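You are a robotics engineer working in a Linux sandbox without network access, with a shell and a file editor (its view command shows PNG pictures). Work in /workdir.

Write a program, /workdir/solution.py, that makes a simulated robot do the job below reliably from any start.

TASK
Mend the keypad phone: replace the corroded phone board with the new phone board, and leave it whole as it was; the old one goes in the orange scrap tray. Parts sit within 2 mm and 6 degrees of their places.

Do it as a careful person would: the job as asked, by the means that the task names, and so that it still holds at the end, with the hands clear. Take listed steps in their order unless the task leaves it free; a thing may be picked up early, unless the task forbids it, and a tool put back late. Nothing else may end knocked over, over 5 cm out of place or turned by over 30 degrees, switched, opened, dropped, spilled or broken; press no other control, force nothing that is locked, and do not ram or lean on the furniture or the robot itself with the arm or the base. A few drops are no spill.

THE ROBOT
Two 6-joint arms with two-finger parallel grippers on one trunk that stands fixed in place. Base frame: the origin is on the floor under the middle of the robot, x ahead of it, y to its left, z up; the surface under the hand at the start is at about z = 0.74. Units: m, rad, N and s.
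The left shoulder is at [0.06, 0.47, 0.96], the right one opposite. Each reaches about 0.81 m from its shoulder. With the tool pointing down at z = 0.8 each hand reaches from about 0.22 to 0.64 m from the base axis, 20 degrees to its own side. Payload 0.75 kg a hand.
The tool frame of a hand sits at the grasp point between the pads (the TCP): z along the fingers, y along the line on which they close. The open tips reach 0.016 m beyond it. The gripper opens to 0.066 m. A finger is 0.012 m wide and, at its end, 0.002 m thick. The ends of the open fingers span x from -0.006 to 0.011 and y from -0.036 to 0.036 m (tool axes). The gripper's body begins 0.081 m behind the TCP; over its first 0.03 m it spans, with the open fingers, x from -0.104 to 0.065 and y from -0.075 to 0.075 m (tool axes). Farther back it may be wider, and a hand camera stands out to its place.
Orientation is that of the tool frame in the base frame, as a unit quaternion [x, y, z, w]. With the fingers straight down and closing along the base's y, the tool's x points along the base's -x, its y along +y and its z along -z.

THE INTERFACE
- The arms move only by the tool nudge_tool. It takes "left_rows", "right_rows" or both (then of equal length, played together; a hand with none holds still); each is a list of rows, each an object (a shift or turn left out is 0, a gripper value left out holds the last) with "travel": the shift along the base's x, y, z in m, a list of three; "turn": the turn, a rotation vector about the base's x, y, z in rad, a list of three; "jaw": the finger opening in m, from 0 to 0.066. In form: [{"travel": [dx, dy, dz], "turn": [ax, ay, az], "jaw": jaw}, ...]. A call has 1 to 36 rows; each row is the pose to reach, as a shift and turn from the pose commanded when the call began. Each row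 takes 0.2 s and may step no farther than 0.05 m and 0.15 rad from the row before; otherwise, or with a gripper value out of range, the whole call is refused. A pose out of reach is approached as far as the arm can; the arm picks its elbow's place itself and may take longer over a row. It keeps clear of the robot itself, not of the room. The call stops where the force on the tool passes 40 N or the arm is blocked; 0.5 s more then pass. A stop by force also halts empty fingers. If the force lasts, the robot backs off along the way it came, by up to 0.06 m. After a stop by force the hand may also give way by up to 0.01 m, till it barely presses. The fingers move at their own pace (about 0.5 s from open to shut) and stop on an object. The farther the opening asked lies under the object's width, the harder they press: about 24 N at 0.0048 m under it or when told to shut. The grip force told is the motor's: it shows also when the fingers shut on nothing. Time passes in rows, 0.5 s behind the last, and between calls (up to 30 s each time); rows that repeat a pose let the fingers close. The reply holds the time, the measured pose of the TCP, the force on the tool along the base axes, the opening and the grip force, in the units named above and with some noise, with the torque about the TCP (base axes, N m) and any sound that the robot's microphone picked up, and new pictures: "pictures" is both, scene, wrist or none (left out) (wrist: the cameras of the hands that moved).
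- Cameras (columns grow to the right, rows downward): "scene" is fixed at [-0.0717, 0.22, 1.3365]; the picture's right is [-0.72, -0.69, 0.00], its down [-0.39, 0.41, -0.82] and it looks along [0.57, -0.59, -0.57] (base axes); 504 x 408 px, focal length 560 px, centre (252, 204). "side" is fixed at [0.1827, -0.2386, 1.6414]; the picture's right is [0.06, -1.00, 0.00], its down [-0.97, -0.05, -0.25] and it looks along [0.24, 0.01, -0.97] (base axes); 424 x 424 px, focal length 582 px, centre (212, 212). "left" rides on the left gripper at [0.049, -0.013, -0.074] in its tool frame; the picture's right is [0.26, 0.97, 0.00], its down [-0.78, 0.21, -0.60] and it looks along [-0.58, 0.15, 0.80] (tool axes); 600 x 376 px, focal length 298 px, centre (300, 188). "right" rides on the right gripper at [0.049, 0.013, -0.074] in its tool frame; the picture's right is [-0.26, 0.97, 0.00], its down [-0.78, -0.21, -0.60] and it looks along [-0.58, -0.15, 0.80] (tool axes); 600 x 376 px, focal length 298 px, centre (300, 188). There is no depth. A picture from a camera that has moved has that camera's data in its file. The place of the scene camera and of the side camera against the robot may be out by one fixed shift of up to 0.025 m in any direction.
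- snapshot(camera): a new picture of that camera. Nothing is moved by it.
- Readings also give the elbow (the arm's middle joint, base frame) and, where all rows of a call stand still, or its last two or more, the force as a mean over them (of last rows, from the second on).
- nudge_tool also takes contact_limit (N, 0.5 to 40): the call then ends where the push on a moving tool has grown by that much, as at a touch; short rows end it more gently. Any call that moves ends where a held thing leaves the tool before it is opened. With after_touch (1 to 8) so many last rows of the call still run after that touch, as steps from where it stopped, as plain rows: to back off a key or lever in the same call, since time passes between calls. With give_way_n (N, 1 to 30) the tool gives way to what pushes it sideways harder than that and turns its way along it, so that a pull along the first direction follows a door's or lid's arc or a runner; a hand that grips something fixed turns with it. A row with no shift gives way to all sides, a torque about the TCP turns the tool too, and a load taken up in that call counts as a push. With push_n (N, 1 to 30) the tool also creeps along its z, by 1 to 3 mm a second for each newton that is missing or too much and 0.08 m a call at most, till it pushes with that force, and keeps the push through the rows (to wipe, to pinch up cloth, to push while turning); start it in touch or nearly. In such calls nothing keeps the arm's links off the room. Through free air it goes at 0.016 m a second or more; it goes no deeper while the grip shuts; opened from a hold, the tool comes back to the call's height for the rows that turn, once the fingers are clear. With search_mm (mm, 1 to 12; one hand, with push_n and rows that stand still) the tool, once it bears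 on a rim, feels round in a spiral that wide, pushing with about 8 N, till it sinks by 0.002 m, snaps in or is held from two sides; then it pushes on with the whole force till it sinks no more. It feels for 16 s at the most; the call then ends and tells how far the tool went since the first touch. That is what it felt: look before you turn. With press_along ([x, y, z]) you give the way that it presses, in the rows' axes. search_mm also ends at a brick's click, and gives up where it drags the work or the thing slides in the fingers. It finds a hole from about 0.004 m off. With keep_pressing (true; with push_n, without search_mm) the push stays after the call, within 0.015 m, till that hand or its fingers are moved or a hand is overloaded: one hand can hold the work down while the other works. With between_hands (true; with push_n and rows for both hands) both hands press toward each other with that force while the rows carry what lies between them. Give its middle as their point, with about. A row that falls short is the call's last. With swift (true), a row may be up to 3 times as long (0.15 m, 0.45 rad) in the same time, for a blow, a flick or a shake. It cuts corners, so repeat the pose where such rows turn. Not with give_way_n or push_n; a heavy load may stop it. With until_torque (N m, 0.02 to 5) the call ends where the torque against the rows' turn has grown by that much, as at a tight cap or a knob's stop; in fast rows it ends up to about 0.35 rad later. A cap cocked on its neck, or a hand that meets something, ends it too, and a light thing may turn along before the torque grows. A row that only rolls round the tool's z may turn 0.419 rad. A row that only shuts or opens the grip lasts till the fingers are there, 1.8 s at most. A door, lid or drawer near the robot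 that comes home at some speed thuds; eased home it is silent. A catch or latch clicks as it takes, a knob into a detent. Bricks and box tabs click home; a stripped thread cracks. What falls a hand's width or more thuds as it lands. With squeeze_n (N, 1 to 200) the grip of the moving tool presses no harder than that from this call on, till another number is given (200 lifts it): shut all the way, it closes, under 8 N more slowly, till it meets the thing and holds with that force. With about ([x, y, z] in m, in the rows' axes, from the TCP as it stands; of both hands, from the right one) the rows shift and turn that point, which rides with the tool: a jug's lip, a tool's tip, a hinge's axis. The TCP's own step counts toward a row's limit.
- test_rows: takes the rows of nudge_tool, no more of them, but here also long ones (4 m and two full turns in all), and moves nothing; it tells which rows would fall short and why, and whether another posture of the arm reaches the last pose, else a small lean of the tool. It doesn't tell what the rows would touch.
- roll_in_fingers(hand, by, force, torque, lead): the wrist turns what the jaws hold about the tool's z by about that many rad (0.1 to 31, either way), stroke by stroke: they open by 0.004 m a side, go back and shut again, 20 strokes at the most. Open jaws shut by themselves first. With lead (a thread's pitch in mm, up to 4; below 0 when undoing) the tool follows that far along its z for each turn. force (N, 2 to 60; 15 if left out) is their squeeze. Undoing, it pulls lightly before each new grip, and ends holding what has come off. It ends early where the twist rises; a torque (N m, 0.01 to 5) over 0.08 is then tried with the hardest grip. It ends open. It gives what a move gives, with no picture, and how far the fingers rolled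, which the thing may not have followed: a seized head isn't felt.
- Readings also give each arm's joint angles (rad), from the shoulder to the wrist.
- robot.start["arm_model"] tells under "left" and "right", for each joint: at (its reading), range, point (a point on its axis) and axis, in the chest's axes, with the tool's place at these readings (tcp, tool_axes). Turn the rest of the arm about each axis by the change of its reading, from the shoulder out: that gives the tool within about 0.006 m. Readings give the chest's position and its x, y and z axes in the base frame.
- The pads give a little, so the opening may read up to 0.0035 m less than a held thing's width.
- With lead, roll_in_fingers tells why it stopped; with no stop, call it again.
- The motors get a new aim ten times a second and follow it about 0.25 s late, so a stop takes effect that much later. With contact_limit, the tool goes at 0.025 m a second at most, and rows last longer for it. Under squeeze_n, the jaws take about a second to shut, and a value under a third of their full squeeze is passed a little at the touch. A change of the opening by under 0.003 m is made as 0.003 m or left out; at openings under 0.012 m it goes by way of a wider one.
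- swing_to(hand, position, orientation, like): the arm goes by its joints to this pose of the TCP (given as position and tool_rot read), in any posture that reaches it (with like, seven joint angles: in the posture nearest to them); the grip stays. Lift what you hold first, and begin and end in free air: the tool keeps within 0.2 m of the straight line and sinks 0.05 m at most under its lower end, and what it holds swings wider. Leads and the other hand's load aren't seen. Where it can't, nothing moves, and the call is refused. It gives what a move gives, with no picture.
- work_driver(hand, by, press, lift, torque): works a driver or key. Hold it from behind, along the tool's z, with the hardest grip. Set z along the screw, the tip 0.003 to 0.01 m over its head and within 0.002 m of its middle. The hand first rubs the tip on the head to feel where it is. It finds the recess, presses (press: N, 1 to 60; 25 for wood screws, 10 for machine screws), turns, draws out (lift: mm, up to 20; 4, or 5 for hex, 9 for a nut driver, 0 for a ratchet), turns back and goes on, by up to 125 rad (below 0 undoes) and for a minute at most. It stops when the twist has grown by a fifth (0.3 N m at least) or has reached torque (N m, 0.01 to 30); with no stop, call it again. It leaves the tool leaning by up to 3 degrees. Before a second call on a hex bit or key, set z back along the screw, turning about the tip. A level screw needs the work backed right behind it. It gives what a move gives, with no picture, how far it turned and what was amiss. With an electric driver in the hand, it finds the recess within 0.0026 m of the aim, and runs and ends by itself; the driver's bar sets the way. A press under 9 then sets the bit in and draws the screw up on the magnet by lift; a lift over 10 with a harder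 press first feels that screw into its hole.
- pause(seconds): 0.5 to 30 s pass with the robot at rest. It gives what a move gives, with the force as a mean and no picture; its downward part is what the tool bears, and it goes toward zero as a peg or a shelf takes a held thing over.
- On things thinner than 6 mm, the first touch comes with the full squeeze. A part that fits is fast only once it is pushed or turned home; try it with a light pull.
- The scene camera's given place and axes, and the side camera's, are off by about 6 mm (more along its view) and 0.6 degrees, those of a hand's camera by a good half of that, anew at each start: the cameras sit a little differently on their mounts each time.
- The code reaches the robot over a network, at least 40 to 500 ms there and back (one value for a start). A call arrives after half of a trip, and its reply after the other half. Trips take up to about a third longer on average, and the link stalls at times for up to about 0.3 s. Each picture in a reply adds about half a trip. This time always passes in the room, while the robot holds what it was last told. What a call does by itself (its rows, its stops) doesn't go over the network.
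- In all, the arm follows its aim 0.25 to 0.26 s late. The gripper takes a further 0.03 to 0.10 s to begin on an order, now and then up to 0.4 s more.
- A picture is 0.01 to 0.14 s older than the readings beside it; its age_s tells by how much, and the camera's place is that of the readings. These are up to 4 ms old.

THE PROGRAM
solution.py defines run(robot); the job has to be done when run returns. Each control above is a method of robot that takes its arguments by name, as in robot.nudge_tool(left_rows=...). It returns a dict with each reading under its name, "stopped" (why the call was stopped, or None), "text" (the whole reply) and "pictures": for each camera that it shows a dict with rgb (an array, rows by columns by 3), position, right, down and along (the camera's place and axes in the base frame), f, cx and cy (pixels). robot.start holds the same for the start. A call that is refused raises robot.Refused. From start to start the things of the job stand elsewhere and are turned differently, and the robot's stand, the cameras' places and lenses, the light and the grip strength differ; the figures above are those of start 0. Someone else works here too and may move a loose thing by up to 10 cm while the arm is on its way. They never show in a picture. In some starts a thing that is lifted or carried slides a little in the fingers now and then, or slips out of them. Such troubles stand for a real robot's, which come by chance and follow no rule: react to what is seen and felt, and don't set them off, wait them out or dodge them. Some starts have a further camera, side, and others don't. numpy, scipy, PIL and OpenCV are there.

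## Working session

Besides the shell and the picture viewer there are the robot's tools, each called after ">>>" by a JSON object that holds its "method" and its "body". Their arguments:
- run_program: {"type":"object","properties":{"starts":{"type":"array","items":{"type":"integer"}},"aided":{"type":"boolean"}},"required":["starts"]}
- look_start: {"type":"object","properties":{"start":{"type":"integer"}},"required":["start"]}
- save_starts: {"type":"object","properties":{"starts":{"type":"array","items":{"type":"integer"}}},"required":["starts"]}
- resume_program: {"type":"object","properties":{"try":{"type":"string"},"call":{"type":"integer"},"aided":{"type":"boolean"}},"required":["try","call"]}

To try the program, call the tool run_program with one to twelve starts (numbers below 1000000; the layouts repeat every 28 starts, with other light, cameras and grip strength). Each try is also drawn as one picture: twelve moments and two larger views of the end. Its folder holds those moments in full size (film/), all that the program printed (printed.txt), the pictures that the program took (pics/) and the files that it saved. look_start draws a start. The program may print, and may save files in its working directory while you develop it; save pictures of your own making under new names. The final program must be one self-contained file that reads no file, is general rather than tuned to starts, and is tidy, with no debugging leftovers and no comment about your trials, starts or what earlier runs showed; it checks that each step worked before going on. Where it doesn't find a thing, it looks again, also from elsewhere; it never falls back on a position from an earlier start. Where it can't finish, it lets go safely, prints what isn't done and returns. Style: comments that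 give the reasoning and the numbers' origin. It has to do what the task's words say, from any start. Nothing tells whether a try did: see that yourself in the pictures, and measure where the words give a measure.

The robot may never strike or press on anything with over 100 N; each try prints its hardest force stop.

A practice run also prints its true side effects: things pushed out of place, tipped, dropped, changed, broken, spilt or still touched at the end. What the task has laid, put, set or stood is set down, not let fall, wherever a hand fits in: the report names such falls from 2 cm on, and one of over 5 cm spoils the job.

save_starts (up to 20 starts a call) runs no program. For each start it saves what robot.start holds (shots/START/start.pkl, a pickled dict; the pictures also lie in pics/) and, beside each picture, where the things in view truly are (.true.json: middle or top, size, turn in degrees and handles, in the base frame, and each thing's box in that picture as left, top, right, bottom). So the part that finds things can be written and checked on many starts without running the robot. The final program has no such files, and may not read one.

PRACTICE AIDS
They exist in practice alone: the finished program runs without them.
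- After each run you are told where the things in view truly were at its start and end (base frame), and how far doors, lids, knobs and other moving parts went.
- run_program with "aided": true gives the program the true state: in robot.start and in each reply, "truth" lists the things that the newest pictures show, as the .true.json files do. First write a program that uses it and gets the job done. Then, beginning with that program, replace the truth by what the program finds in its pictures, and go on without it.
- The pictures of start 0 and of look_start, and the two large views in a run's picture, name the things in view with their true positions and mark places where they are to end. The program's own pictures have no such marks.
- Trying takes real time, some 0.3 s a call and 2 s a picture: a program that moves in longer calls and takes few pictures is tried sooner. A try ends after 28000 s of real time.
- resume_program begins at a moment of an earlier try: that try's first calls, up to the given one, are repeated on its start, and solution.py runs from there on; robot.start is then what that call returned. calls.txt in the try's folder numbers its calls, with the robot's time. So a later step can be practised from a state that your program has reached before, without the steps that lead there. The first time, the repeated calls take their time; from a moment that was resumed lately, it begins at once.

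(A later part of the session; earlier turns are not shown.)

```bash
cd /workdir && wc -l src/*.py dev_run.py solution.py && cat src/job.py
```

```text
   245 src/arm.py
   122 src/bench.py
   295 src/geom.py
   481 src/job.py
   193 src/models.py
    56 src/models0.py
   126 dev_run.py
  1462 solution.py
  2980 total


# ---------------------------------------------------------------- the job
# Heights over the table for crossing it. The phone, the tallest thing, stands
# 46.6 mm high, and the arm strays up to 4 mm from a path.
CARRY, EMPTY, SEEK, SURVEY = 54 * MM, 70 * MM, 130 * MM, 190 * MM
ROUGH, FINE = spread(3, 3, 1.5, 2), spread(2, 1, 0.3, 2)
# From these places of the hand the wrist camera sees the whole of the bench.
OUTLOOKS = ((0.37, -0.15), (0.37, -0.33), (0.37, -0.1), (0.37, -0.42), (0.41, -0.24), (0.33, -0.2), (0.41, -0.02))
# A descent that meets something ends at this force (N); friction shows up to 5.
GUARD = 12
# Two circles of 1.5 mm, going 1.5 mm deeper: that lets a part slide down its guides.
WIGGLE = [(1.5 * math.cos(k * math.pi / 4), 1.5 * math.sin(k * math.pi / 4), -k / 11) for k in range(16)] + [(0, 0, -1.5)]


def upright(a):
    """The level pose with the same origin and yaw."""
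    return pose(a[:3, 3], (0, 0, yaw_of(a)))


class Job(Eyes):
    def __init__(self, robot):
        super().__init__(robot)
        self.old, self.new, self.screen, self.earpiece, self.keypad, self.cover = make_parts()
        self.on_board = (self.screen, self.earpiece, self.keypad)
        self.phone = Thing("phone", shell_edges(), (-84, 84, 48, 0, 37))
        self.phone.load = {part: part.seat for part in (self.old, *self.on_board, self.cover)}
        self.green = Thing("green rest", rest_edges(GREEN), (-100, 100, 15, 0, 12))
        self.grey = Thing("grey rest", rest_edges(DARK), (-100, 100, 15, 0, 12), tint=(patch(-95, 95, 11, 10), colourless))
        self.tray = Thing("scrap tray", tray_edges(), (-75, 75, 37.5, 0, 22), tint=(patch(-68, 68, 33, 4), orange))
        self.table = TABLE
        self.leaflet = math.inf
        self.removed, self.fitted = [], []
        self.inspected = None

    # ---- getting about

    def room(self, hand):
        """How far the gripper's body and its load stay from the leaflet, which leans back by 23 degrees."""
        points = carry(hand, block(-62, 108, 75, 97, 97))
        if self.held:
            points = np.r_[points, carry(hand @ self.hand_part, self.held.corners)]
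        return np.min(self.leaflet + 0.42 * (points[:, 2] - self.table) - points[:, 0])

    def lowest(self, hand):
        """The height of the lowest corner of the held part, with the hand at this pose."""
        return carry(hand @ self.hand_part, self.held.corners)[:, 2].min()

    def travel(self, goal, height=EMPTY):
        """Go up, then across to over the goal, so that nothing is swept aside."""
        arm = self.arm
        goal = arm.within_reach(raised(goal, self.table + height - goal[2, 3]))
        if self.held:
            goal = raised(goal, self.table + CARRY - self.lowest(goal))
        goal = arm.within_reach(shifted(goal, (min(self.room(goal), 0), 0, 0)))
        roll = arm.solve(goal)[ROLL]
        rise = goal[2, 3] - arm.hand()[2, 3]
        if self.held:
            rise = max(rise, self.table + CARRY - self.lowest(arm.hand()))
        if rise > 3 * MM:
            arm.move(arm.within_reach(raised(arm.hand(), rise)), pace=0.01)
        if abs(roll - arm.aim[ROLL]) > 1.5:
            # The gripper's body sweeps a circle of 0.13 m, so roll well short of the leaflet.
            arm.move(shifted(arm.hand(), (min(self.leaflet - 0.14 - arm.hand()[0, 3], 0), 0, 0.01)))
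            arm.roll_to(np.clip(roll, -2.9, 2.9))
        if rise < -20 * MM:
            arm.move(arm.within_reach(raised(goal, 20 * MM)))
        arm.move(goal)

    def clear_left_arm(self):
        shift = np.array([0.28, 0.22, 1.0]) - self.robot.start["left_position"]
        rows = [{"travel": (shift * k / 10).tolist()} for k in range(1, 11)]
        self.robot.nudge_tool(left_rows=rows, pictures="none")

    def look_from(self, x, y):
        self.arm.move(self.arm.within_reach(pose((x, y, TABLE + SURVEY))), jaw=OPEN)
        self.look()

    def scan_for(self, thing, height=0.0):
        """Search the newest picture, from high over the table, for a thing that lies along x."""
        thing.pose = pose((0.46, self.arm.hand()[1, 3], self.table + height))
        return self.measure(thing, spread(3, 6, 2, 2), 0.16, 25 * DEG)

    def calibrate(self):
        """Measure the camera's place on the hand, and the hand's true attitude.

        If the hand is turned about z against its reading, the phone seems to
        shift across the way that the hand goes between two pictures.
        """
        mounts, last = [], None
        for place in OUTLOOKS:
            self.look_from(*place)
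            mounts.append(self.measure_mount())
            self.hand_cam = inv(max(mounts, key=lambda fit: fit.hits).pose)
            if not self.scan_for(self.phone):
                continue
            self.level_by_phone()
            now = np.array([complex(*a[:2, 3]) for a in (self.arm.hand(), self.phone.pose)])
            if last is not None:
                went, seemed = now - last
                ratio = went / (went - seemed)
                if abs(went) > 0.08 and abs(abs(ratio) - 1) < 0.04:
                    self.arm.correct((0, 0, np.angle(ratio)))
                    return
            last = now
        raise Mishap("the phone is not found")

    def survey(self):
        missing = {self.phone: 0, self.new: 12 * MM - self.new.bottom, self.grey: 0, self.green: 0, self.tray: 0}
        for place in (None, *OUTLOOKS[2:]):
            if place:
                self.look_from(*place)
            for thing, height in list(missing.items()):
                if self.scan_for(thing, height):
                    thing.pose = upright(thing.pose)
                    del missing[thing]
            if not missing:
                # The leaflet's foot stands 0.102 to 0.125 m behind the middle of the phone.
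                self.leaflet = self.phone.pose[0, 3] + 0.102
                return
        raise Mishap("not found: " + ", ".join(thing.name for thing in missing))

    def level_by_phone(self):
        self.level_by(self.phone)
        self.table = self.phone.pose[2, 3]

    def spot(self, thing, doubt, span, turn):
        """Measure a thing; what lies on a rest may have been moved, so it does not count."""
        return self.measure(thing, doubt, span, turn, without=() if thing is self.phone else thing.load)

    def visit(self, thing, stand):
        """Bring the hand over the place that stand() gives in a thing's frame, and measure the thing."""
        for _ in range(4):
            expected = thing.pose
            self.travel(upright(expected) @ stand())
            self.look()
            if not self.spot(thing, ROUGH, 15 * MM, 8 * DEG):
                self.seek(thing)
            elif np.linalg.norm(gap(expected, thing.pose)[:2]) < 15 * MM:
                return
        raise Mishap(f"the {thing.name} is not seen from near by")

    def seek(self, thing):
        """Look around for a thing that was moved or has fallen."""
        last, begin = upright(thing.pose), self.arm.hand()
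        levels, turns = [last[2, 3]], [30 * DEG]
        if isinstance(thing, Part):
            # It may lie on the table, on a rest or on the phone, turned any way.
            levels = [self.table - thing.bottom + level * MM for level in (0, 12, 39)]
            turns.append(math.pi)
        for turn in turns:
            for shift in ((0, 0), (-40, 70), (-40, -70), (-100, 0), (60, 0), (-100, 90), (-100, -90), (50, 90), (50, -90)):
                self.travel(shifted(begin, upright(begin)[:3, :2] @ shift * MM), SEEK)
                self.look()
                for level in levels:
                    thing.pose = raised(last, level - last[2, 3])
                    if self.spot(thing, spread(3, 6, 5, 3), 0.12, turn):
                        return
        thing.pose = last
        raise Mishap(f"the {thing.name} is not found")

    # ---- taking and setting down

    def facing(self, part):
        """The hand's pose in a part's frame for gripping it.

        That is upright and the usual way round if it can be. Else the hand may
        pitch, which keeps the pads flat and lowers a corner of each finger.
        """
        for pitch in (0, 10, -10, 20, -20, 30, -30):
            for yaw in (part.facing, part.facing + math.pi):
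                facing = at_mm(z=3.5 * abs(pitch) * DEG, yaw=yaw) @ pose(turn=(0, pitch * DEG, 0))
                goal = part.pose @ facing
                if self.arm.solve(raised(goal, 20 * MM)) is not None and self.room(goal) > 0:
                    return facing
        raise Mishap(f"the {part.name} lies where the hand cannot take it")

    def locate(self, part):
        """Bring the empty hand over a part, wherever it is now."""
        phone = self.phone
        if part in phone.load:
            part.pose = phone.pose @ phone.load[part]
            self.visit(phone, lambda: phone.load[part] @ self.facing(part))
            self.level_by_phone()
            part.pose = phone.pose @ phone.load[part]
            if self.measure(part, FINE, 3 * MM, 5 * DEG):
                return
            del phone.load[part]
        self.visit(part, lambda: self.facing(part))

    def sight(self, part, span=0.0):
        """Look at a part under the fingers; in the phone, the phone gives its height."""
        self.look()
        if part in self.phone.load:
            spot = inv(self.phone.pose) @ part.pose
            self.measure(self.phone, FINE)
            part.pose = self.phone.pose @ spot
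        if not self.measure(part, FINE, span, 5 * DEG):
            raise Mishap(f"the {part.name} is not seen under the fingers")

    def pick(self, part):
        """Grip a part that the hand is over, and lift it off its guides."""
        arm = self.arm
        facing, hover = self.facing(part), part.top + 4 * MM
        arm.move(raised(part.pose @ facing, hover + 2 * MM), jaw=part.width + 9 * MM, pace=0.01, contact_limit=GUARD)
        self.sight(part, 3 * MM)
        arm.settle(raised(part.pose @ facing, hover), xy=1 * MM)
        arm.move(raised(part.pose @ facing, 1.5 * MM), pace=0.003)
        for _ in range(5):
            arm.settle(part.pose @ facing, xy=0.8 * MM, z=0.35 * MM)
            arm.relax()
            self.sight(part)
            if np.all(abs(gap(arm.hand(), part.pose @ facing)[:3]) < (1.2 * MM, 1.2 * MM, 0.5 * MM)):
                break
        arm.jaws(0, squeeze_n=part.squeeze)
        if not self.grips(part):
            raise Mishap(f"the fingers did not close on the {part.name}")
        self.held, self.hand_part = part, inv(arm.hand()) @ part.pose
        part.taken_from, start = part.pose, arm.hand()
        for height in (4 * MM, 8 * MM):
            arm.move(raised(start, height), pace=0.002)
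        self.look()
        for host in (self.phone, self.green, self.grey):
            host.load.pop(part, None)

    def lower(self, force, most):
        """Sink until something bears the held part; in free air the arm shows up to 1.6 N."""
        begin, depth = self.arm.hand()[2, 3], 1.5 * MM
        while self.arm.bearing() < force:
            before = self.arm.hand()[2, 3]
            if begin - before > most or depth > 10 * MM:
                raise Mishap(f"nothing bears the {self.held.name}")
            self.arm.sink(depth)
            depth = 1.5 * MM + max(depth - (before - self.arm.hand()[2, 3]), 0)

    def let_go(self):
        """Open and rise. Opened by 7 mm in the tray, the fingers' sloping backs would wedge in it."""
        part, self.held = self.held, None
        part.pose = self.arm.hand() @ self.hand_part
        self.arm.relax()
        self.arm.jaws(part.width + (3.5 if part is self.old else 9) * MM)
        self.arm.move(raised(self.arm.hand(), part.top + 8 * MM), pace=0.003)

    def set_down(self, place):
        """Carry the held part to a place, and lower it by feel."""
        arm = self.arm
        goal = arm.within_reach(raised(place @ inv(self.hand_part), 10 * MM))
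        goal = raised(goal, place[2, 3] + self.held.bottom - self.lowest(goal))
        self.travel(goal)
        arm.move(shifted(goal, arm.arc() * 9 * MM), pace=0.01, contact_limit=GUARD)
        arm.settle(shifted(goal, arm.arc() * 4 * MM), xy=1 * MM, turn=1 * DEG, along=arm.arc())
        self.lower(2.2, 25 * MM)
        self.let_go()

    def bare_place(self, part):
        """A place on the table near the phone, with room for the fingers around it."""
        def clearance(place):
            things = (self.phone, self.green, self.grey, self.tray, self.new)
            return min(np.linalg.norm((abs(carry(inv(t.pose), place[:3, 3])) - abs(t.corners).max(0))[:2].clip(0))
                       for t in things)
        places = [upright(self.phone.pose) @ at_mm(x, y, -part.bottom / MM)
                  for x in (-110, -135, -160) for y in (-40, -65, 40, 65, -90, 90)]
        return max(places, key=lambda place: min(clearance(place), 24 * MM))

    def in_tray(self, part):
        """The tray's floor measures about 140 x 68 inside its walls of 18."""
        if not self.spot(self.tray, ROUGH, 15 * MM, 8 * DEG):
            return False
        return np.all(abs(carry(inv(self.tray.pose) @ part.pose, part.corners)) < (76 * MM, 38 * MM, 24 * MM))

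    def remove(self, part):
        """Take a part out of the phone and lay it aside; the old board goes in the tray."""
        # The host, the place along it and the height of what bears the part (mm).
        host, x, level = {self.cover: (self.green, -10, 12), self.keypad: (self.grey, -50, 12),
                          self.earpiece: (None, 0, 0), self.screen: (self.grey, 25, 12),
                          self.old: (self.tray, -4.5, 4)}[part]
        if not self.held:
            self.locate(part)
            if part is self.old and part not in self.phone.load and self.in_tray(part):
                return
            self.pick(part)
        if host:
            spot = at_mm(x, 0, level - part.bottom / MM)
            # A held board hides the tray under it, so that is viewed from aside.
            self.visit(host, lambda: spot @ inv(self.hand_part) @ (at_mm(-30, 55) if host is self.tray else np.eye(4)))
            self.set_down(upright(host.pose) @ spot)
        else:
            self.set_down(self.bare_place(part))
        if part is self.old:
            self.travel(self.arm.hand())
        self.look()
        if not self.measure(part, ROUGH, 8 * MM, 5 * DEG) or (part is self.old and not self.in_tray(part)):
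            raise Mishap(f"the {part.name} is not where it was set down")
        if host:
            host.load[part] = inv(upright(host.pose)) @ part.pose

    # ---- fitting

    def home(self, part):
        """Where a part belongs in the phone. The board, which has play, guides two of them."""
        if part in (self.screen, self.earpiece):
            return self.phone.load[self.new] @ inv(self.new.seat) @ part.seat
        return part.seat

    def seated(self, part):
        """A part that has caught on a guide stands at least 2 mm high there, a board 3 mm."""
        off = inv(self.phone.pose @ self.home(part)) @ part.pose
        proud = np.max(carry(off, part.corners)[:, 2] - part.corners[:, 2])
        return proud < (2.2 * MM if part is self.new else 1.2 * MM) and np.all(abs(off[:2, 3]) < 1.5 * MM)

    def inspect(self, facing):
        """With the hand empty, measure the shell and each part in it from one end.

        A part that does not lie in its seat no longer counts as fitted.
        """
        phone = self.phone
        self.visit(phone, lambda: at_mm(yaw=facing) @ at_mm(-40))
        self.measure(phone, spread(1, 1, 1, 1), without=phone.load)
        self.level_by_phone()
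        for part in list(phone.load):
            if self.cover in phone.load and part is not self.cover:
                continue
            part.pose = phone.pose @ (self.home(part) if part in self.fitted else phone.load[part])
            eye = (inv(phone.pose) @ self.camera())[:3, 3]
            above = [carry(spot, other.corners) for other, spot in phone.load.items() if part is self.new is not other]
            edges = moved(uncovered(moved(part.edges, self.home(part)), eye, above), inv(self.home(part)))
            fit = self.match(part, edges, part.pose, spread(2, 0.3, 0.3, 2) if above else spread(2, 1, 2, 2), 3 * MM, 3 * DEG)
            if fit:
                part.pose = self.camera() @ fit.pose
                phone.load[part] = inv(phone.pose) @ part.pose
            if part in self.fitted and not above and not (fit and self.seated(part)):
                self.fitted.remove(part)
                raise Mishap(f"the {part.name} does not lie in its seat")
        self.inspected = facing

    def study_pins(self):
        """Measure the empty shell from where the board will be held.

        The board hides nearly all of it, so the readings have to lead it in;
        in the same posture they repeat to 0.3 mm.
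        """
        self.arm.move(raised(self.phone.pose @ self.new.seat @ at_mm(yaw=self.new.facing), 11 * MM), pace=0.01)
        self.look()
        if not self.measure(self.phone, spread(1, 1, 0.2, 0.5)):
            raise Mishap("the empty shell is not seen")

    def see_seat(self, part):
        phone = self.phone
        self.look()
        if part is self.new:
            fit = self.match(phone, self.edges_of(phone), phone.pose, spread(0.4, 0.4, 0.1, 0.2))
            seen = fit is not None
        else:
            seen = self.measure(phone, FINE, without=(phone,) if part in (self.screen, self.earpiece) else ())
        if not seen:
            raise Mishap(f"the seat of the {part.name} is not seen")

    def line_up(self, part, bias):
        """Hold the part 2 mm over its guides, on the arc that leads into them; gives its height."""
        arm = self.arm
        for _ in range(5):
            self.see_seat(part)
            arc = arm.arc()
            entry = self.phone.pose @ self.home(part) @ at_mm(*bias, part.guides / MM)
            off = gap(entry, part.pose)
            if np.all(abs(np.r_[off[:2] - arc[:2] * off[2], off[2:]]) < (0.5 * MM, 0.5 * MM, 3.5 * MM, *[1 * DEG] * 3)):
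                break
            goal = shifted(entry, arc * 2 * MM) @ inv(self.hand_part)
            arm.settle(goal, xy=1.5 * MM, turn=0.45 * DEG, along=arc, tries=4)
            arm.settle(goal, xy=0.3 * MM, z=1 * MM, turn=0.9 * DEG, along=arc)
        return gap(entry, arm.hand() @ self.hand_part)[2]

    def snap_home(self):
        """Press the cover until its tabs snap; such fits take 6 to 24 N."""
        for _ in range(24):
            self.arm.press(1.5 * MM)
            if self.arm.reply.get("heard"):
                return True
            if self.arm.bearing() > 27:
                break
        return False

    def went_in(self, part):
        self.lower(3.5, 10 * MM)
        self.see_seat(part)
        if part is self.cover:
            return gap(self.phone.pose @ part.seat, part.pose)[2] < 1.6 * MM and self.snap_home()
        return self.seated(part)

    def insert(self, part):
        arm, phone = self.arm, self.phone
        if part is self.new:
            self.travel(phone.pose @ part.seat @ inv(self.hand_part))
        else:
            self.visit(phone, lambda: self.home(part) @ inv(self.hand_part))
        arm.move(raised(phone.pose @ self.home(part) @ inv(self.hand_part), part.guides + 5 * MM), pace=0.004)
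        # The keypad's edge passes close by a bar of the board that has no lead-in.
        # So the board is pushed to the far end of its play, and the keypad is aimed short.
        aim = (-0.4 * (part is self.keypad), 0)
        for bias in ((0, 0), (0, 0), (-0.8, 0), (0.8, 0), (0, 0.8), (0, -0.8)):
            arm.sink(self.line_up(part, np.add(aim, bias)) + 1.5 * MM)
            if self.went_in(part):
                break
            arm.rub(WIGGLE)
            if self.went_in(part):
                break
            clear = (phone.pose @ self.home(part))[2, 3] + part.bottom + part.guides + 4 * MM
            arm.move(raised(arm.hand(), max(clear - self.lowest(arm.hand()), 4 * MM)), pace=0.002)
        else:
            raise Mishap(f"the {part.name} does not go into its seat")
        if part is self.new:
            arm.rub([phone.pose[:3, 0] * k for k in (1, 2, 2.5)])
        self.let_go()
        phone.load[part] = inv(phone.pose) @ part.pose

    def fit(self, part):
        """Bring a part to its seat in the phone, and see that it lies there."""
        if not self.held:
            if self.inspected != part.facing:
                self.inspect(part.facing)
            if part is self.new and part not in self.phone.load:
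                self.study_pins()
            self.locate(part)
            self.pick(part)
        self.insert(part)
        self.fitted.append(part)
        self.inspect(part.facing)

    # ---- the steps, and what to do when one fails

    def next_step(self):
        """The parts come out from the top down, and go back in from the bottom up."""
        for part in (self.cover, self.keypad, self.earpiece, self.screen, self.old):
            if part not in self.removed:
                return self.remove, part
        for part in (self.new, *self.on_board, self.cover):
            if part not in self.fitted:
                return self.fit, part
        return None

    def recover(self, part, put_back):
        """Get the hand free: put back what it still holds if need be, else open and rise."""
        arm = self.arm
        self.inspected = None
        arm.relax()
        if self.held and self.grips(self.held):
            if put_back:
                self.set_down(upright(self.held.taken_from))
            return
        if self.held:
            part, self.held = self.held, None
            part.pose = arm.hand() @ self.hand_part
        if arm.width() < part.width + 3 * MM:
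            arm.jaws(part.width + 3.5 * MM)
        self.travel(arm.hand())

    def bring(self, action, part):
        failures = 0
        while True:
            try:
                if failures:
                    self.recover(part, put_back=failures % 2 == 0 or part is self.new)
                    if self.next_step() != (action, part):
                        return
                action(part)
                if action == self.remove:
                    self.removed.append(part)
                return
            except Mishap as mishap:
                print(mishap)
                failures += 1
                if failures == 6:
                    raise

    def prepare(self):
        self.clear_left_arm()
        self.calibrate()
        self.survey()

    def finish(self):
        self.arm.move(raised(self.arm.hand(), 0.05))
```

```bash
cd /workdir && cat src/arm.py && cat dev_run.py && cat tools/o.sh
```

```text
# ---------------------------------------------------------------- the arm
# The hand frame has its origin between the ends of the fingers. With the
# fingers down its axes are the base's: x ahead, y along the jaws, z up.
TOOL_HAND = pose((0.0035, 0, 0.016), (0, math.pi, 0))
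OPEN = 0.066
JOINTS = [0, 1, 3, 4, 5, 6]  # the third of the seven readings is no real joint
LIFT, ELBOW, ROLL = 1, 2, 5

# Friction holds each joint until its aim is this far away (rad), and each new
# aim scatters by the second amount; both come from stepping single joints.
STICTION = np.array([2.6, 0, 0, 3.4, 4.0, 3.6]) * 1e-3
SCATTER = np.array([1.5, 2.3, 2.8, 2.6, 3.2, 3.1]) * 1e-3
# The friction and the sag of shoulder and elbow grow with the lever on which the
# hand's weight acts (rad per m); fitted to some hundred moves over the table.
LOADED_STICTION, SAG = 0.028, 0.04


class Mishap(Exception):
    """A step did not work; it may be tried again."""


def gap(a, b):
    """Shift and turn, in the base's axes, that lead from pose a to pose b."""
    return np.r_[b[:3, 3] - a[:3, 3], turn_of(b @ inv(a))]


def shifted(a, step):
    """Pose a after a shift (and turn) in the base's axes."""
    out = a.copy()
    out[:3, 3] += step[:3]
    if len(step) == 6:
        out[:3, :3] = Rotation.from_rotvec(step[3:]).as_matrix() @ a[:3, :3]
    return out


def raised(a, height):
    return shifted(a, (0, 0, height))


class Arm:
    """The right arm, driven so that the fingers come to rest where they are sent."""

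    def __init__(self, robot):
        self.robot = robot
        self.reply = robot.start
        model, chest = robot.start["arm_model"]["right"], robot.start["chest position"]
        self.zero = np.array(model["at"])[JOINTS]
        self.points = np.array(model["point"])[JOINTS] + chest
        self.axes = np.array(model["axis"])[JOINTS]
        self.limits = np.array(model["range"])[JOINTS]
        axes = Rotation.from_matrix(np.array(model["tool_axes"]).T)
        self.zero_hand = pose(np.add(model["tcp"], chest), axes.as_rotvec()) @ TOOL_HAND
        # The joint angles at which the present command would leave no friction.
        self.aim = self.joints()
        # The turn from the hand's attitude as read to its true one. It comes from
        # errors of the joints, so it is kept in axes that turn with the first one.
        self.lean = Rotation.identity()

    def joints(self):
        return np.array(self.reply["right_joint angles"])[JOINTS]

    def read(self):
        turn = Rotation.from_quat(self.reply["right_tool_rot"]).as_rotvec()
        return pose(self.reply["right_position"], turn) @ TOOL_HAND

    def hand(self):
        return shifted(self.read(), np.r_[0, 0, 0, self.swing().apply(self.lean.as_rotvec())])

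    def swing(self):
        return Rotation.from_rotvec((0, 0, self.joints()[0]))

    def correct(self, turn):
        """Note that the hand is truly turned by this much more, about the base's axes."""
        self.lean = Rotation.from_rotvec(self.swing().inv().apply(turn)) * self.lean

    def width(self):
        return self.reply["right_width"]

    def force(self):
        return np.array(self.reply.get("right_mean force", self.reply["right_ft_force"]))

    def bearing(self):
        """The upward force that the shoulder's lift motor shows, with its friction."""
        lever = self.forward(self.joints())[1][:, LIFT]
        return lever @ np.r_[self.force(), self.reply["right_ft_torque"]] / lever[2]

    def arc(self):
        """The shift of the hand per unit of rise when the lift joint moves alone."""
        lever = self.forward(self.joints())[1][:3, LIFT]
        return lever / lever[2]

    def forward(self, joints):
        """The hand's pose at these joint angles, and its Jacobian."""
        chain, axes, points = np.eye(4), [], []
        for point, axis, angle in zip(self.points, self.axes, joints - self.zero):
            axes.append(chain[:3, :3] @ axis)
            points.append(carry(chain, point))
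            chain = chain @ pose(point, axis * angle) @ pose(-point)
        hand = chain @ self.zero_hand
        return hand, np.r_[np.cross(axes, hand[:3, 3] - np.array(points)).T, np.array(axes).T]

    def stiction(self, joints):
        return STICTION + LOADED_STICTION * abs(self.forward(joints)[1][2])

    def command(self, aim):
        """The pose of the tool that has to be asked for so that it sags to this aim."""
        return self.forward(aim + SAG * self.forward(aim)[1][2])[0] @ inv(TOOL_HAND)

    def inverse(self, goal, joints):
        for _ in range(3):
            hand, jacobian = self.forward(joints)
            joints = joints + np.linalg.solve(jacobian, gap(hand, goal))
        return joints

    def solve(self, goal):
        """The joint angles for a pose, with the wrist's roll within half a turn; None if out of reach."""
        joints, now = self.joints(), self.hand()
        joints[ROLL] -= yaw_of(goal) - yaw_of(now)
        goal = shifted(self.forward(self.joints())[0], gap(now, goal))
        joints = self.inverse(goal, self.inverse(goal, joints))
        joints[ROLL] = (joints[ROLL] + math.pi) % (2 * math.pi) - math.pi
        free = np.all((joints > self.limits[:, 0] + 0.05) & (joints < self.limits[:, 1] - 0.05))
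        # With the elbow straighter than 0.7 rad the hand no longer follows well.
        if free and joints[ELBOW] > 0.7 and np.linalg.norm(gap(self.forward(joints)[0], goal)) < 1 * MM:
            return joints
        return None

    def within_reach(self, goal):
        """The pose itself or, if it is too far, the same with the wrist leaning in."""
        inward = np.cross(goal[:3, 3] - self.points[0], (0, 0, 1))
        for angle in range(0, 33, 2):
            leaning = shifted(goal, np.r_[0, 0, 0, angle * DEG * inward / np.linalg.norm(inward)])
            if self.solve(leaning) is not None:
                return leaning
        raise Mishap("the hand does not reach its goal")

    def roll_to(self, angle):
        """Turn the last joint alone; it cannot pass the half turn, so no short cut."""
        step = np.eye(6)[ROLL] * (angle - self.aim[ROLL]) / 2
        count = math.ceil(abs(step[ROLL]) / 0.14)
        for _ in range(2):
            self.send([self.aim + step * (k + 1) / count for k in (*range(count), count - 1)])

    def send(self, aims, jaw=None, touching=False, **options):
        """Play these joint aims as rows, and update the estimate of the aim."""
        before, origin = self.joints(), self.command(self.aim)
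        rows = []
        for aim in aims:
            step = gap(origin, self.command(aim))
            rows.append({"travel": step[:3].tolist(), "turn": step[3:].tolist()})
            if jaw is not None:
                rows[-1]["jaw"] = float(np.clip(jaw, 0, OPEN))
        self.reply = self.robot.nudge_tool(right_rows=rows, pictures="none", **options)
        now = self.joints()
        if self.reply["stopped"] or "out of reach" in self.reply["text"]:
            self.aim = now
        elif touching:
            self.aim = aims[-1]
        else:
            # A joint that moved trails its aim by its stiction; one that stood
            # still has its aim nearer than that. A long move changes the sag,
            # so there the reading is trusted fully.
            slack, went, band = aims[-1] - now, now - before, self.stiction(now)
            told = np.where(abs(went) > 0.0025, np.sign(went) * band, slack.clip(-0.6 * band, 0.6 * band))
            trust = 0.9 if abs(went).max() > 0.05 else 0.55
            self.aim = aims[-1] + trust * (told - slack)
        if self.reply["stopped"]:
            raise Mishap("a move was stopped: " + self.reply["stopped"])

    def path(self, goal, pace):
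        """Joint aims along a straight line, each leading its joint by the stiction."""
        step = gap(self.hand(), goal)
        joints = self.joints()
        begin = self.forward(joints)[0]
        count = math.ceil(max(np.linalg.norm(step[:3]) / pace, np.linalg.norm(step[3:]) / 0.08, 1))
        count = min(count, 32)
        aims = []
        for k in range(1, count + 1):
            last, joints = joints, self.inverse(shifted(begin, step * k / count), joints)
            lead = ((joints - last) * count / SCATTER / 2).clip(-1, 1)
            aims.append(joints + lead * self.stiction(joints))
        return aims

    def move(self, goal, pace=0.025, **options):
        aims = self.path(goal, pace)
        self.send(aims + aims[-1:] * 2, **options)

    def settle(self, goal, xy=0.5 * MM, z=1.5 * MM, turn=0.6 * DEG, along=(0, 0, 1), tries=12):
        """Creep up to a pose, moving only those joints that are worth their scatter.

        The hand may end up to z higher or lower, on the line of direction along.
        """
        scale = np.eye(6)
        scale[:2, 2] = -np.array(along[:2])
        scale /= np.array([xy, xy, z, turn, turn, turn])[:, None]
        for _ in range(tries):
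            error = scale @ gap(self.hand(), goal)
            if np.all(abs(error) <= 1):
                break
            joints = self.joints()
            jacobian = scale @ self.forward(joints)[1]
            risk = np.sum((0.6 * SCATTER * jacobian) ** 2, 0)
            best = (math.inf, None)
            for code in range(1, 64):
                used = (code >> np.arange(6)) & 1 == 1
                step = np.zeros(6)
                step[used] = np.linalg.lstsq(jacobian[:, used], error, rcond=None)[0]
                cost = np.sum((error - jacobian @ step) ** 2) + risk[used].sum()
                best = min(best, (cost, step), key=lambda pair: pair[0])
            step = best[1]
            self.send([joints + step + np.sign(step) * (self.stiction(joints) - 0.7 * SCATTER)] * 2)

    def sink(self, depth):
        """Aim this far under the hand by the lift joint alone.

        Friction holds the other joints, so the hand keeps to one known arc.
        """
        aim = self.joints()
        step = -depth / self.forward(aim)[1][2, LIFT]
        aim[LIFT] += step + np.sign(step) * self.stiction(aim)[LIFT]
        self.send([aim] * 3, touching=True)

    def press(self, depth):
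        """Lower the aim straight down; on something firm each mm adds about 1.6 N."""
        self.send([self.inverse(raised(self.forward(self.aim)[0], -depth), self.aim)] * 3, touching=True)

    def rub(self, shifts):
        """Press on while the aim goes through these shifts of the hand (mm).

        The lift joint gets no lead, so that its friction keeps up the pressure.
        """
        joints = self.joints()
        jacobian, band = self.forward(joints)[1], self.stiction(joints)
        band[LIFT] = 0
        steps = [np.linalg.solve(jacobian, np.r_[shift, 0, 0, 0] * MM) for shift in shifts]
        aims = [self.aim + step + (step / SCATTER).clip(-1, 1) * band for step in steps]
        self.send(aims + aims[-1:], touching=True)

    def relax(self):
        self.send([self.joints()] * 2, touching=True)

    def jaws(self, opening, **options):
        self.send([self.aim] * 6, jaw=opening, touching=True, **options)


# ======== dev wrapper
import pickle,sys,traceback,os,time
np.set_printoptions(suppress=True,linewidth=200,precision=2)
OUT=open('out.txt','w')
def say(*a): print(*a,file=OUT,flush=True)
def s6(T):
    s=six(T) if np.ndim(T)==2 else T
    return '[%s|%s]'%(' '.join('%.1f'%v for v in s[:3]*1e3),' '.join('%.1f'%v for v in s[3:]/DEG))
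class Rec:
    def __init__(s,robot): s.r=robot;s.start=robot.start;s.Refused=robot.Refused;s.log=[];s.n0=0;s.pic=None
    def __getattr__(s,n):
        def f(*a,**k):
            r=getattr(s.r,n)(*a,**k);s.log.append((n,k,{a:b for a,b in r.items() if a!='pictures'}))
            if r.get('pictures'): s.pic=r['pictures']
            if r.get('heard') or r.get('stopped'): say('   !!',s.n0+len(s.log),r.get('heard'),r.get('stopped'))
            return r
        return f
SHOTS=[];J=None
def N(): return J.robot.n0+len(J.robot.log)
def chain():
    f=sys._getframe(2);o=[]
    while f:
        n=f.f_code.co_name
        if n in('bring','run'):break
        if n=='<lambda>' or n=='<genexpr>': f=f.f_back;continue
        if not n.startswith('w_'):o.append(n)
        f=f.f_back
    return '<'.join(o[:3])
def wrap(cls,name):
    def deco(g):
        orig=getattr(cls,name)
        def w_(s,*a,**k): return g(orig,s,*a,**k)
        setattr(cls,name,w_)
    return deco
_V=View.__init__
def w_init(s,p):
    _V(s,p)
    if J is not None: SHOTS.append(dict(tag=chain(),pic=dict(p,rgb=np.array(p['rgb'])),hand=J.arm.hand(),read=J.arm.read(),w=J.arm.width(),hand_cam=J.hand_cam,call=N(),fits=[],gain=J.gain))
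View.__init__=w_init
FITS=[]
@wrap(Eyes,'accepts')
def w_acc(o,s,th,f,sp):
    r=o(s,th,f,sp);FITS.append((f,r));return r
@wrap(Eyes,'match')
def w_match(o,s,th,edges,guess,*a,**k):
    FITS.clear();t=time.process_time();r=o(s,th,edges,guess,*a,**k)
    f=r or max((f for f,_ in FITS),key=lambda f:f.hits*f.share);T=s.camera()@f.pose
    SHOTS[-1]['fits'].append((edges.astype(np.float32),f.pose,np.packbits(s.view.hidden)));SHOTS[-1]['gain']=s.gain
    say('  #%d c%d %s %s %d %.2f'%(len(SHOTS)-1,N(),chain(),th.name,f.hits,f.share),'' if r else 'BAD','d',s6(inv(guess)@T),'hand',s6(np.r_[carry(inv(T),s.arm.hand()[:3,3]),turn_of(inv(T)@s.arm.hand()@at_mm(yaw=math.pi*(s.arm.hand()[0,0]*T[0,0]<0)))]),'sd',s6(f.doubt),'%.1fs'%(time.process_time()-t))
    return r
@wrap(Eyes,'measure_mount')
def w_mm(o,s):
    f=o(s);say('  mount',f.hits,s6(HAND_CAM@f.pose));return f
@wrap(Arm,'settle')
def w_settle(o,s,goal,*a,**k):
    n=N();e=gap(goal,s.hand());r=o(s,goal,*a,**k);say('    settle %d calls'%(N()-n),s6(e),'->',s6(gap(goal,s.hand())),'b %.1f'%s.bearing());return r
@wrap(Arm,'move')
def w_move(o,s,goal,*a,**k):
    e=gap(s.hand(),goal);r=o(s,goal,*a,**k);say('    move c%d'%N(),chain(),s6(e),'err',s6(gap(goal,s.hand())),'b %.1f w %.1f'%(s.bearing(),s.width()*1e3));return r
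@wrap(Arm,'sink')
def w_sink(o,s,d):
    h=s.hand();r=o(s,d);say('    sink c%d %.1f'%(N(),d*1e3),s6(gap(h,s.hand())),'b %.1f'%s.bearing(),s.force());return r
@wrap(Arm,'jaws')
def w_jaws(o,s,*a,**k):
    h=s.hand();r=o(s,*a,**k);say('    jaws c%d'%N(),s6(gap(h,s.hand())),'w %.1f g %.1f b %.1f'%(s.width()*1e3,s.reply['right_grasp_force'],s.bearing()));return r
@wrap(Arm,'press')
def w_press(o,s,d):
    h=s.hand();r=o(s,d);say('    press c%d'%N(),s6(gap(h,s.hand())),'b %.1f'%s.bearing());return r
@wrap(Arm,'rub')
def w_rub(o,s,d):
    h=s.hand();r=o(s,d);say('    rub c%d'%N(),s6(gap(h,s.hand())),'b %.1f'%s.bearing(),s.force());return r
@wrap(Arm,'correct')
def w_corr(o,s,t):
    o(s,t)
    if t[2]: say('  YAW %.2f'%(t[2]/DEG))
@wrap(Job,'see_seat')
def w_off(o,s,part):
    r=o(s,part)
    if s.held: say('  OFF c%d'%N(),part.name,s6(inv(s.phone.pose@s.home(part))@part.pose),'b %.1f'%s.arm.bearing())
@wrap(Job,'seated')
def w_seated(o,s,part):
    r=o(s,part);off=inv(s.phone.pose@s.home(part))@part.pose
    say('  SEATED',r,'held' if s.held else 'free','%.2f'%(1e3*np.max(carry(off,part.corners)[:,2]-part.corners[:,2])),part.name,s6(off));return r
_print=print
def print(*a,**k):
    if 'file' not in k: say('PRINT c%d'%N(),*a)
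    _print(*[str(x)[:90] for x in a],**k)
def checkpoint(k):
    st={a:(b.pose,{p.name:v for p,v in b.load.items()}) if isinstance(b,Thing) else [p.name for p in b] if isinstance(b,list) else b for a,b in vars(J).items() if a not in('robot','arm','view','held','on_board')}
    pickle.dump(dict(k=k,n=N(),st=st,aim=J.arm.aim,lean=J.arm.lean.as_rotvec(),model=J.robot.start['arm_model'],q=J.arm.joints(),clock=J.arm.reply['clock']),open('cp%d.pkl'%k,'wb'))
    say('CHECKPOINT',k,'call',N())
def restore(robot):
    import glob
    q=np.array(robot.start['right_joint angles'])[JOINTS];best=None
    for f in sorted(glob.glob('/workdir/runs/*/cp*.pkl')):
        c=pickle.load(open(f,'rb'));d=abs(c['q']-q).max()+abs(c['clock']-robot.start['clock'])*1e-5
        if best is None or d<=best[0]: best=d,c,f
    say('restore',best[2],best[0]);return best[1]
def run(robot):
    global J
    rec=Rec(robot);k=0;c=None;t0=time.time()
    if robot.start['clock']>1:
        c=restore(robot);robot.start['arm_model']=c['model'];rec.n0=c['n'];k=c['k']
    J=Job(rec)
    try:
        if c:
            names={t.name:t for t in vars(J).values() if isinstance(t,Thing)}
            for a,b in c['st'].items():
                t=getattr(J,a,None)
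                if isinstance(t,Thing): t.pose=b[0];t.load={names[n]:v for n,v in b[1].items()}
                else: setattr(J,a,[names[n] for n in b] if isinstance(b,list) else b)
            J.arm.aim=c['aim'];J.arm.lean=Rotation.from_rotvec(c['lean'])
        else: J.prepare()
        while (step:=J.next_step()) and k<STOP:
            if not J.held: J.arm.relax();checkpoint(k)
            say('STEP',k,step[1].name);k+=1
            J.bring(*step)
        J.finish()
    except Exception as e:
        say(traceback.format_exc());print('FAILED',repr(e)[:200])
    finally:
        print('calls',N(),'pics',len(SHOTS),'%ds'%(time.time()-t0))
        pickle.dump(SHOTS,open('shots.pkl','wb'));pickle.dump(rec.log,open('log.pkl','wb'))
STOP=18
#!/bin/bash
# tools/o.sh RUN [from-pattern] : compact log
f=$(ls -d /workdir/runs/$1*/ | head -1)out.txt
sed -n "/${2:-.}/,\$p" $f | sed 's/ sd \[.*//; s/-0\.0/0/g; s/\b0\.0\b/0/g' | grep -v '^  File\|^    [a-z_A-Z.]*(\|^    [~^]\|^    raise\|^    self' | cut -c1-170
```

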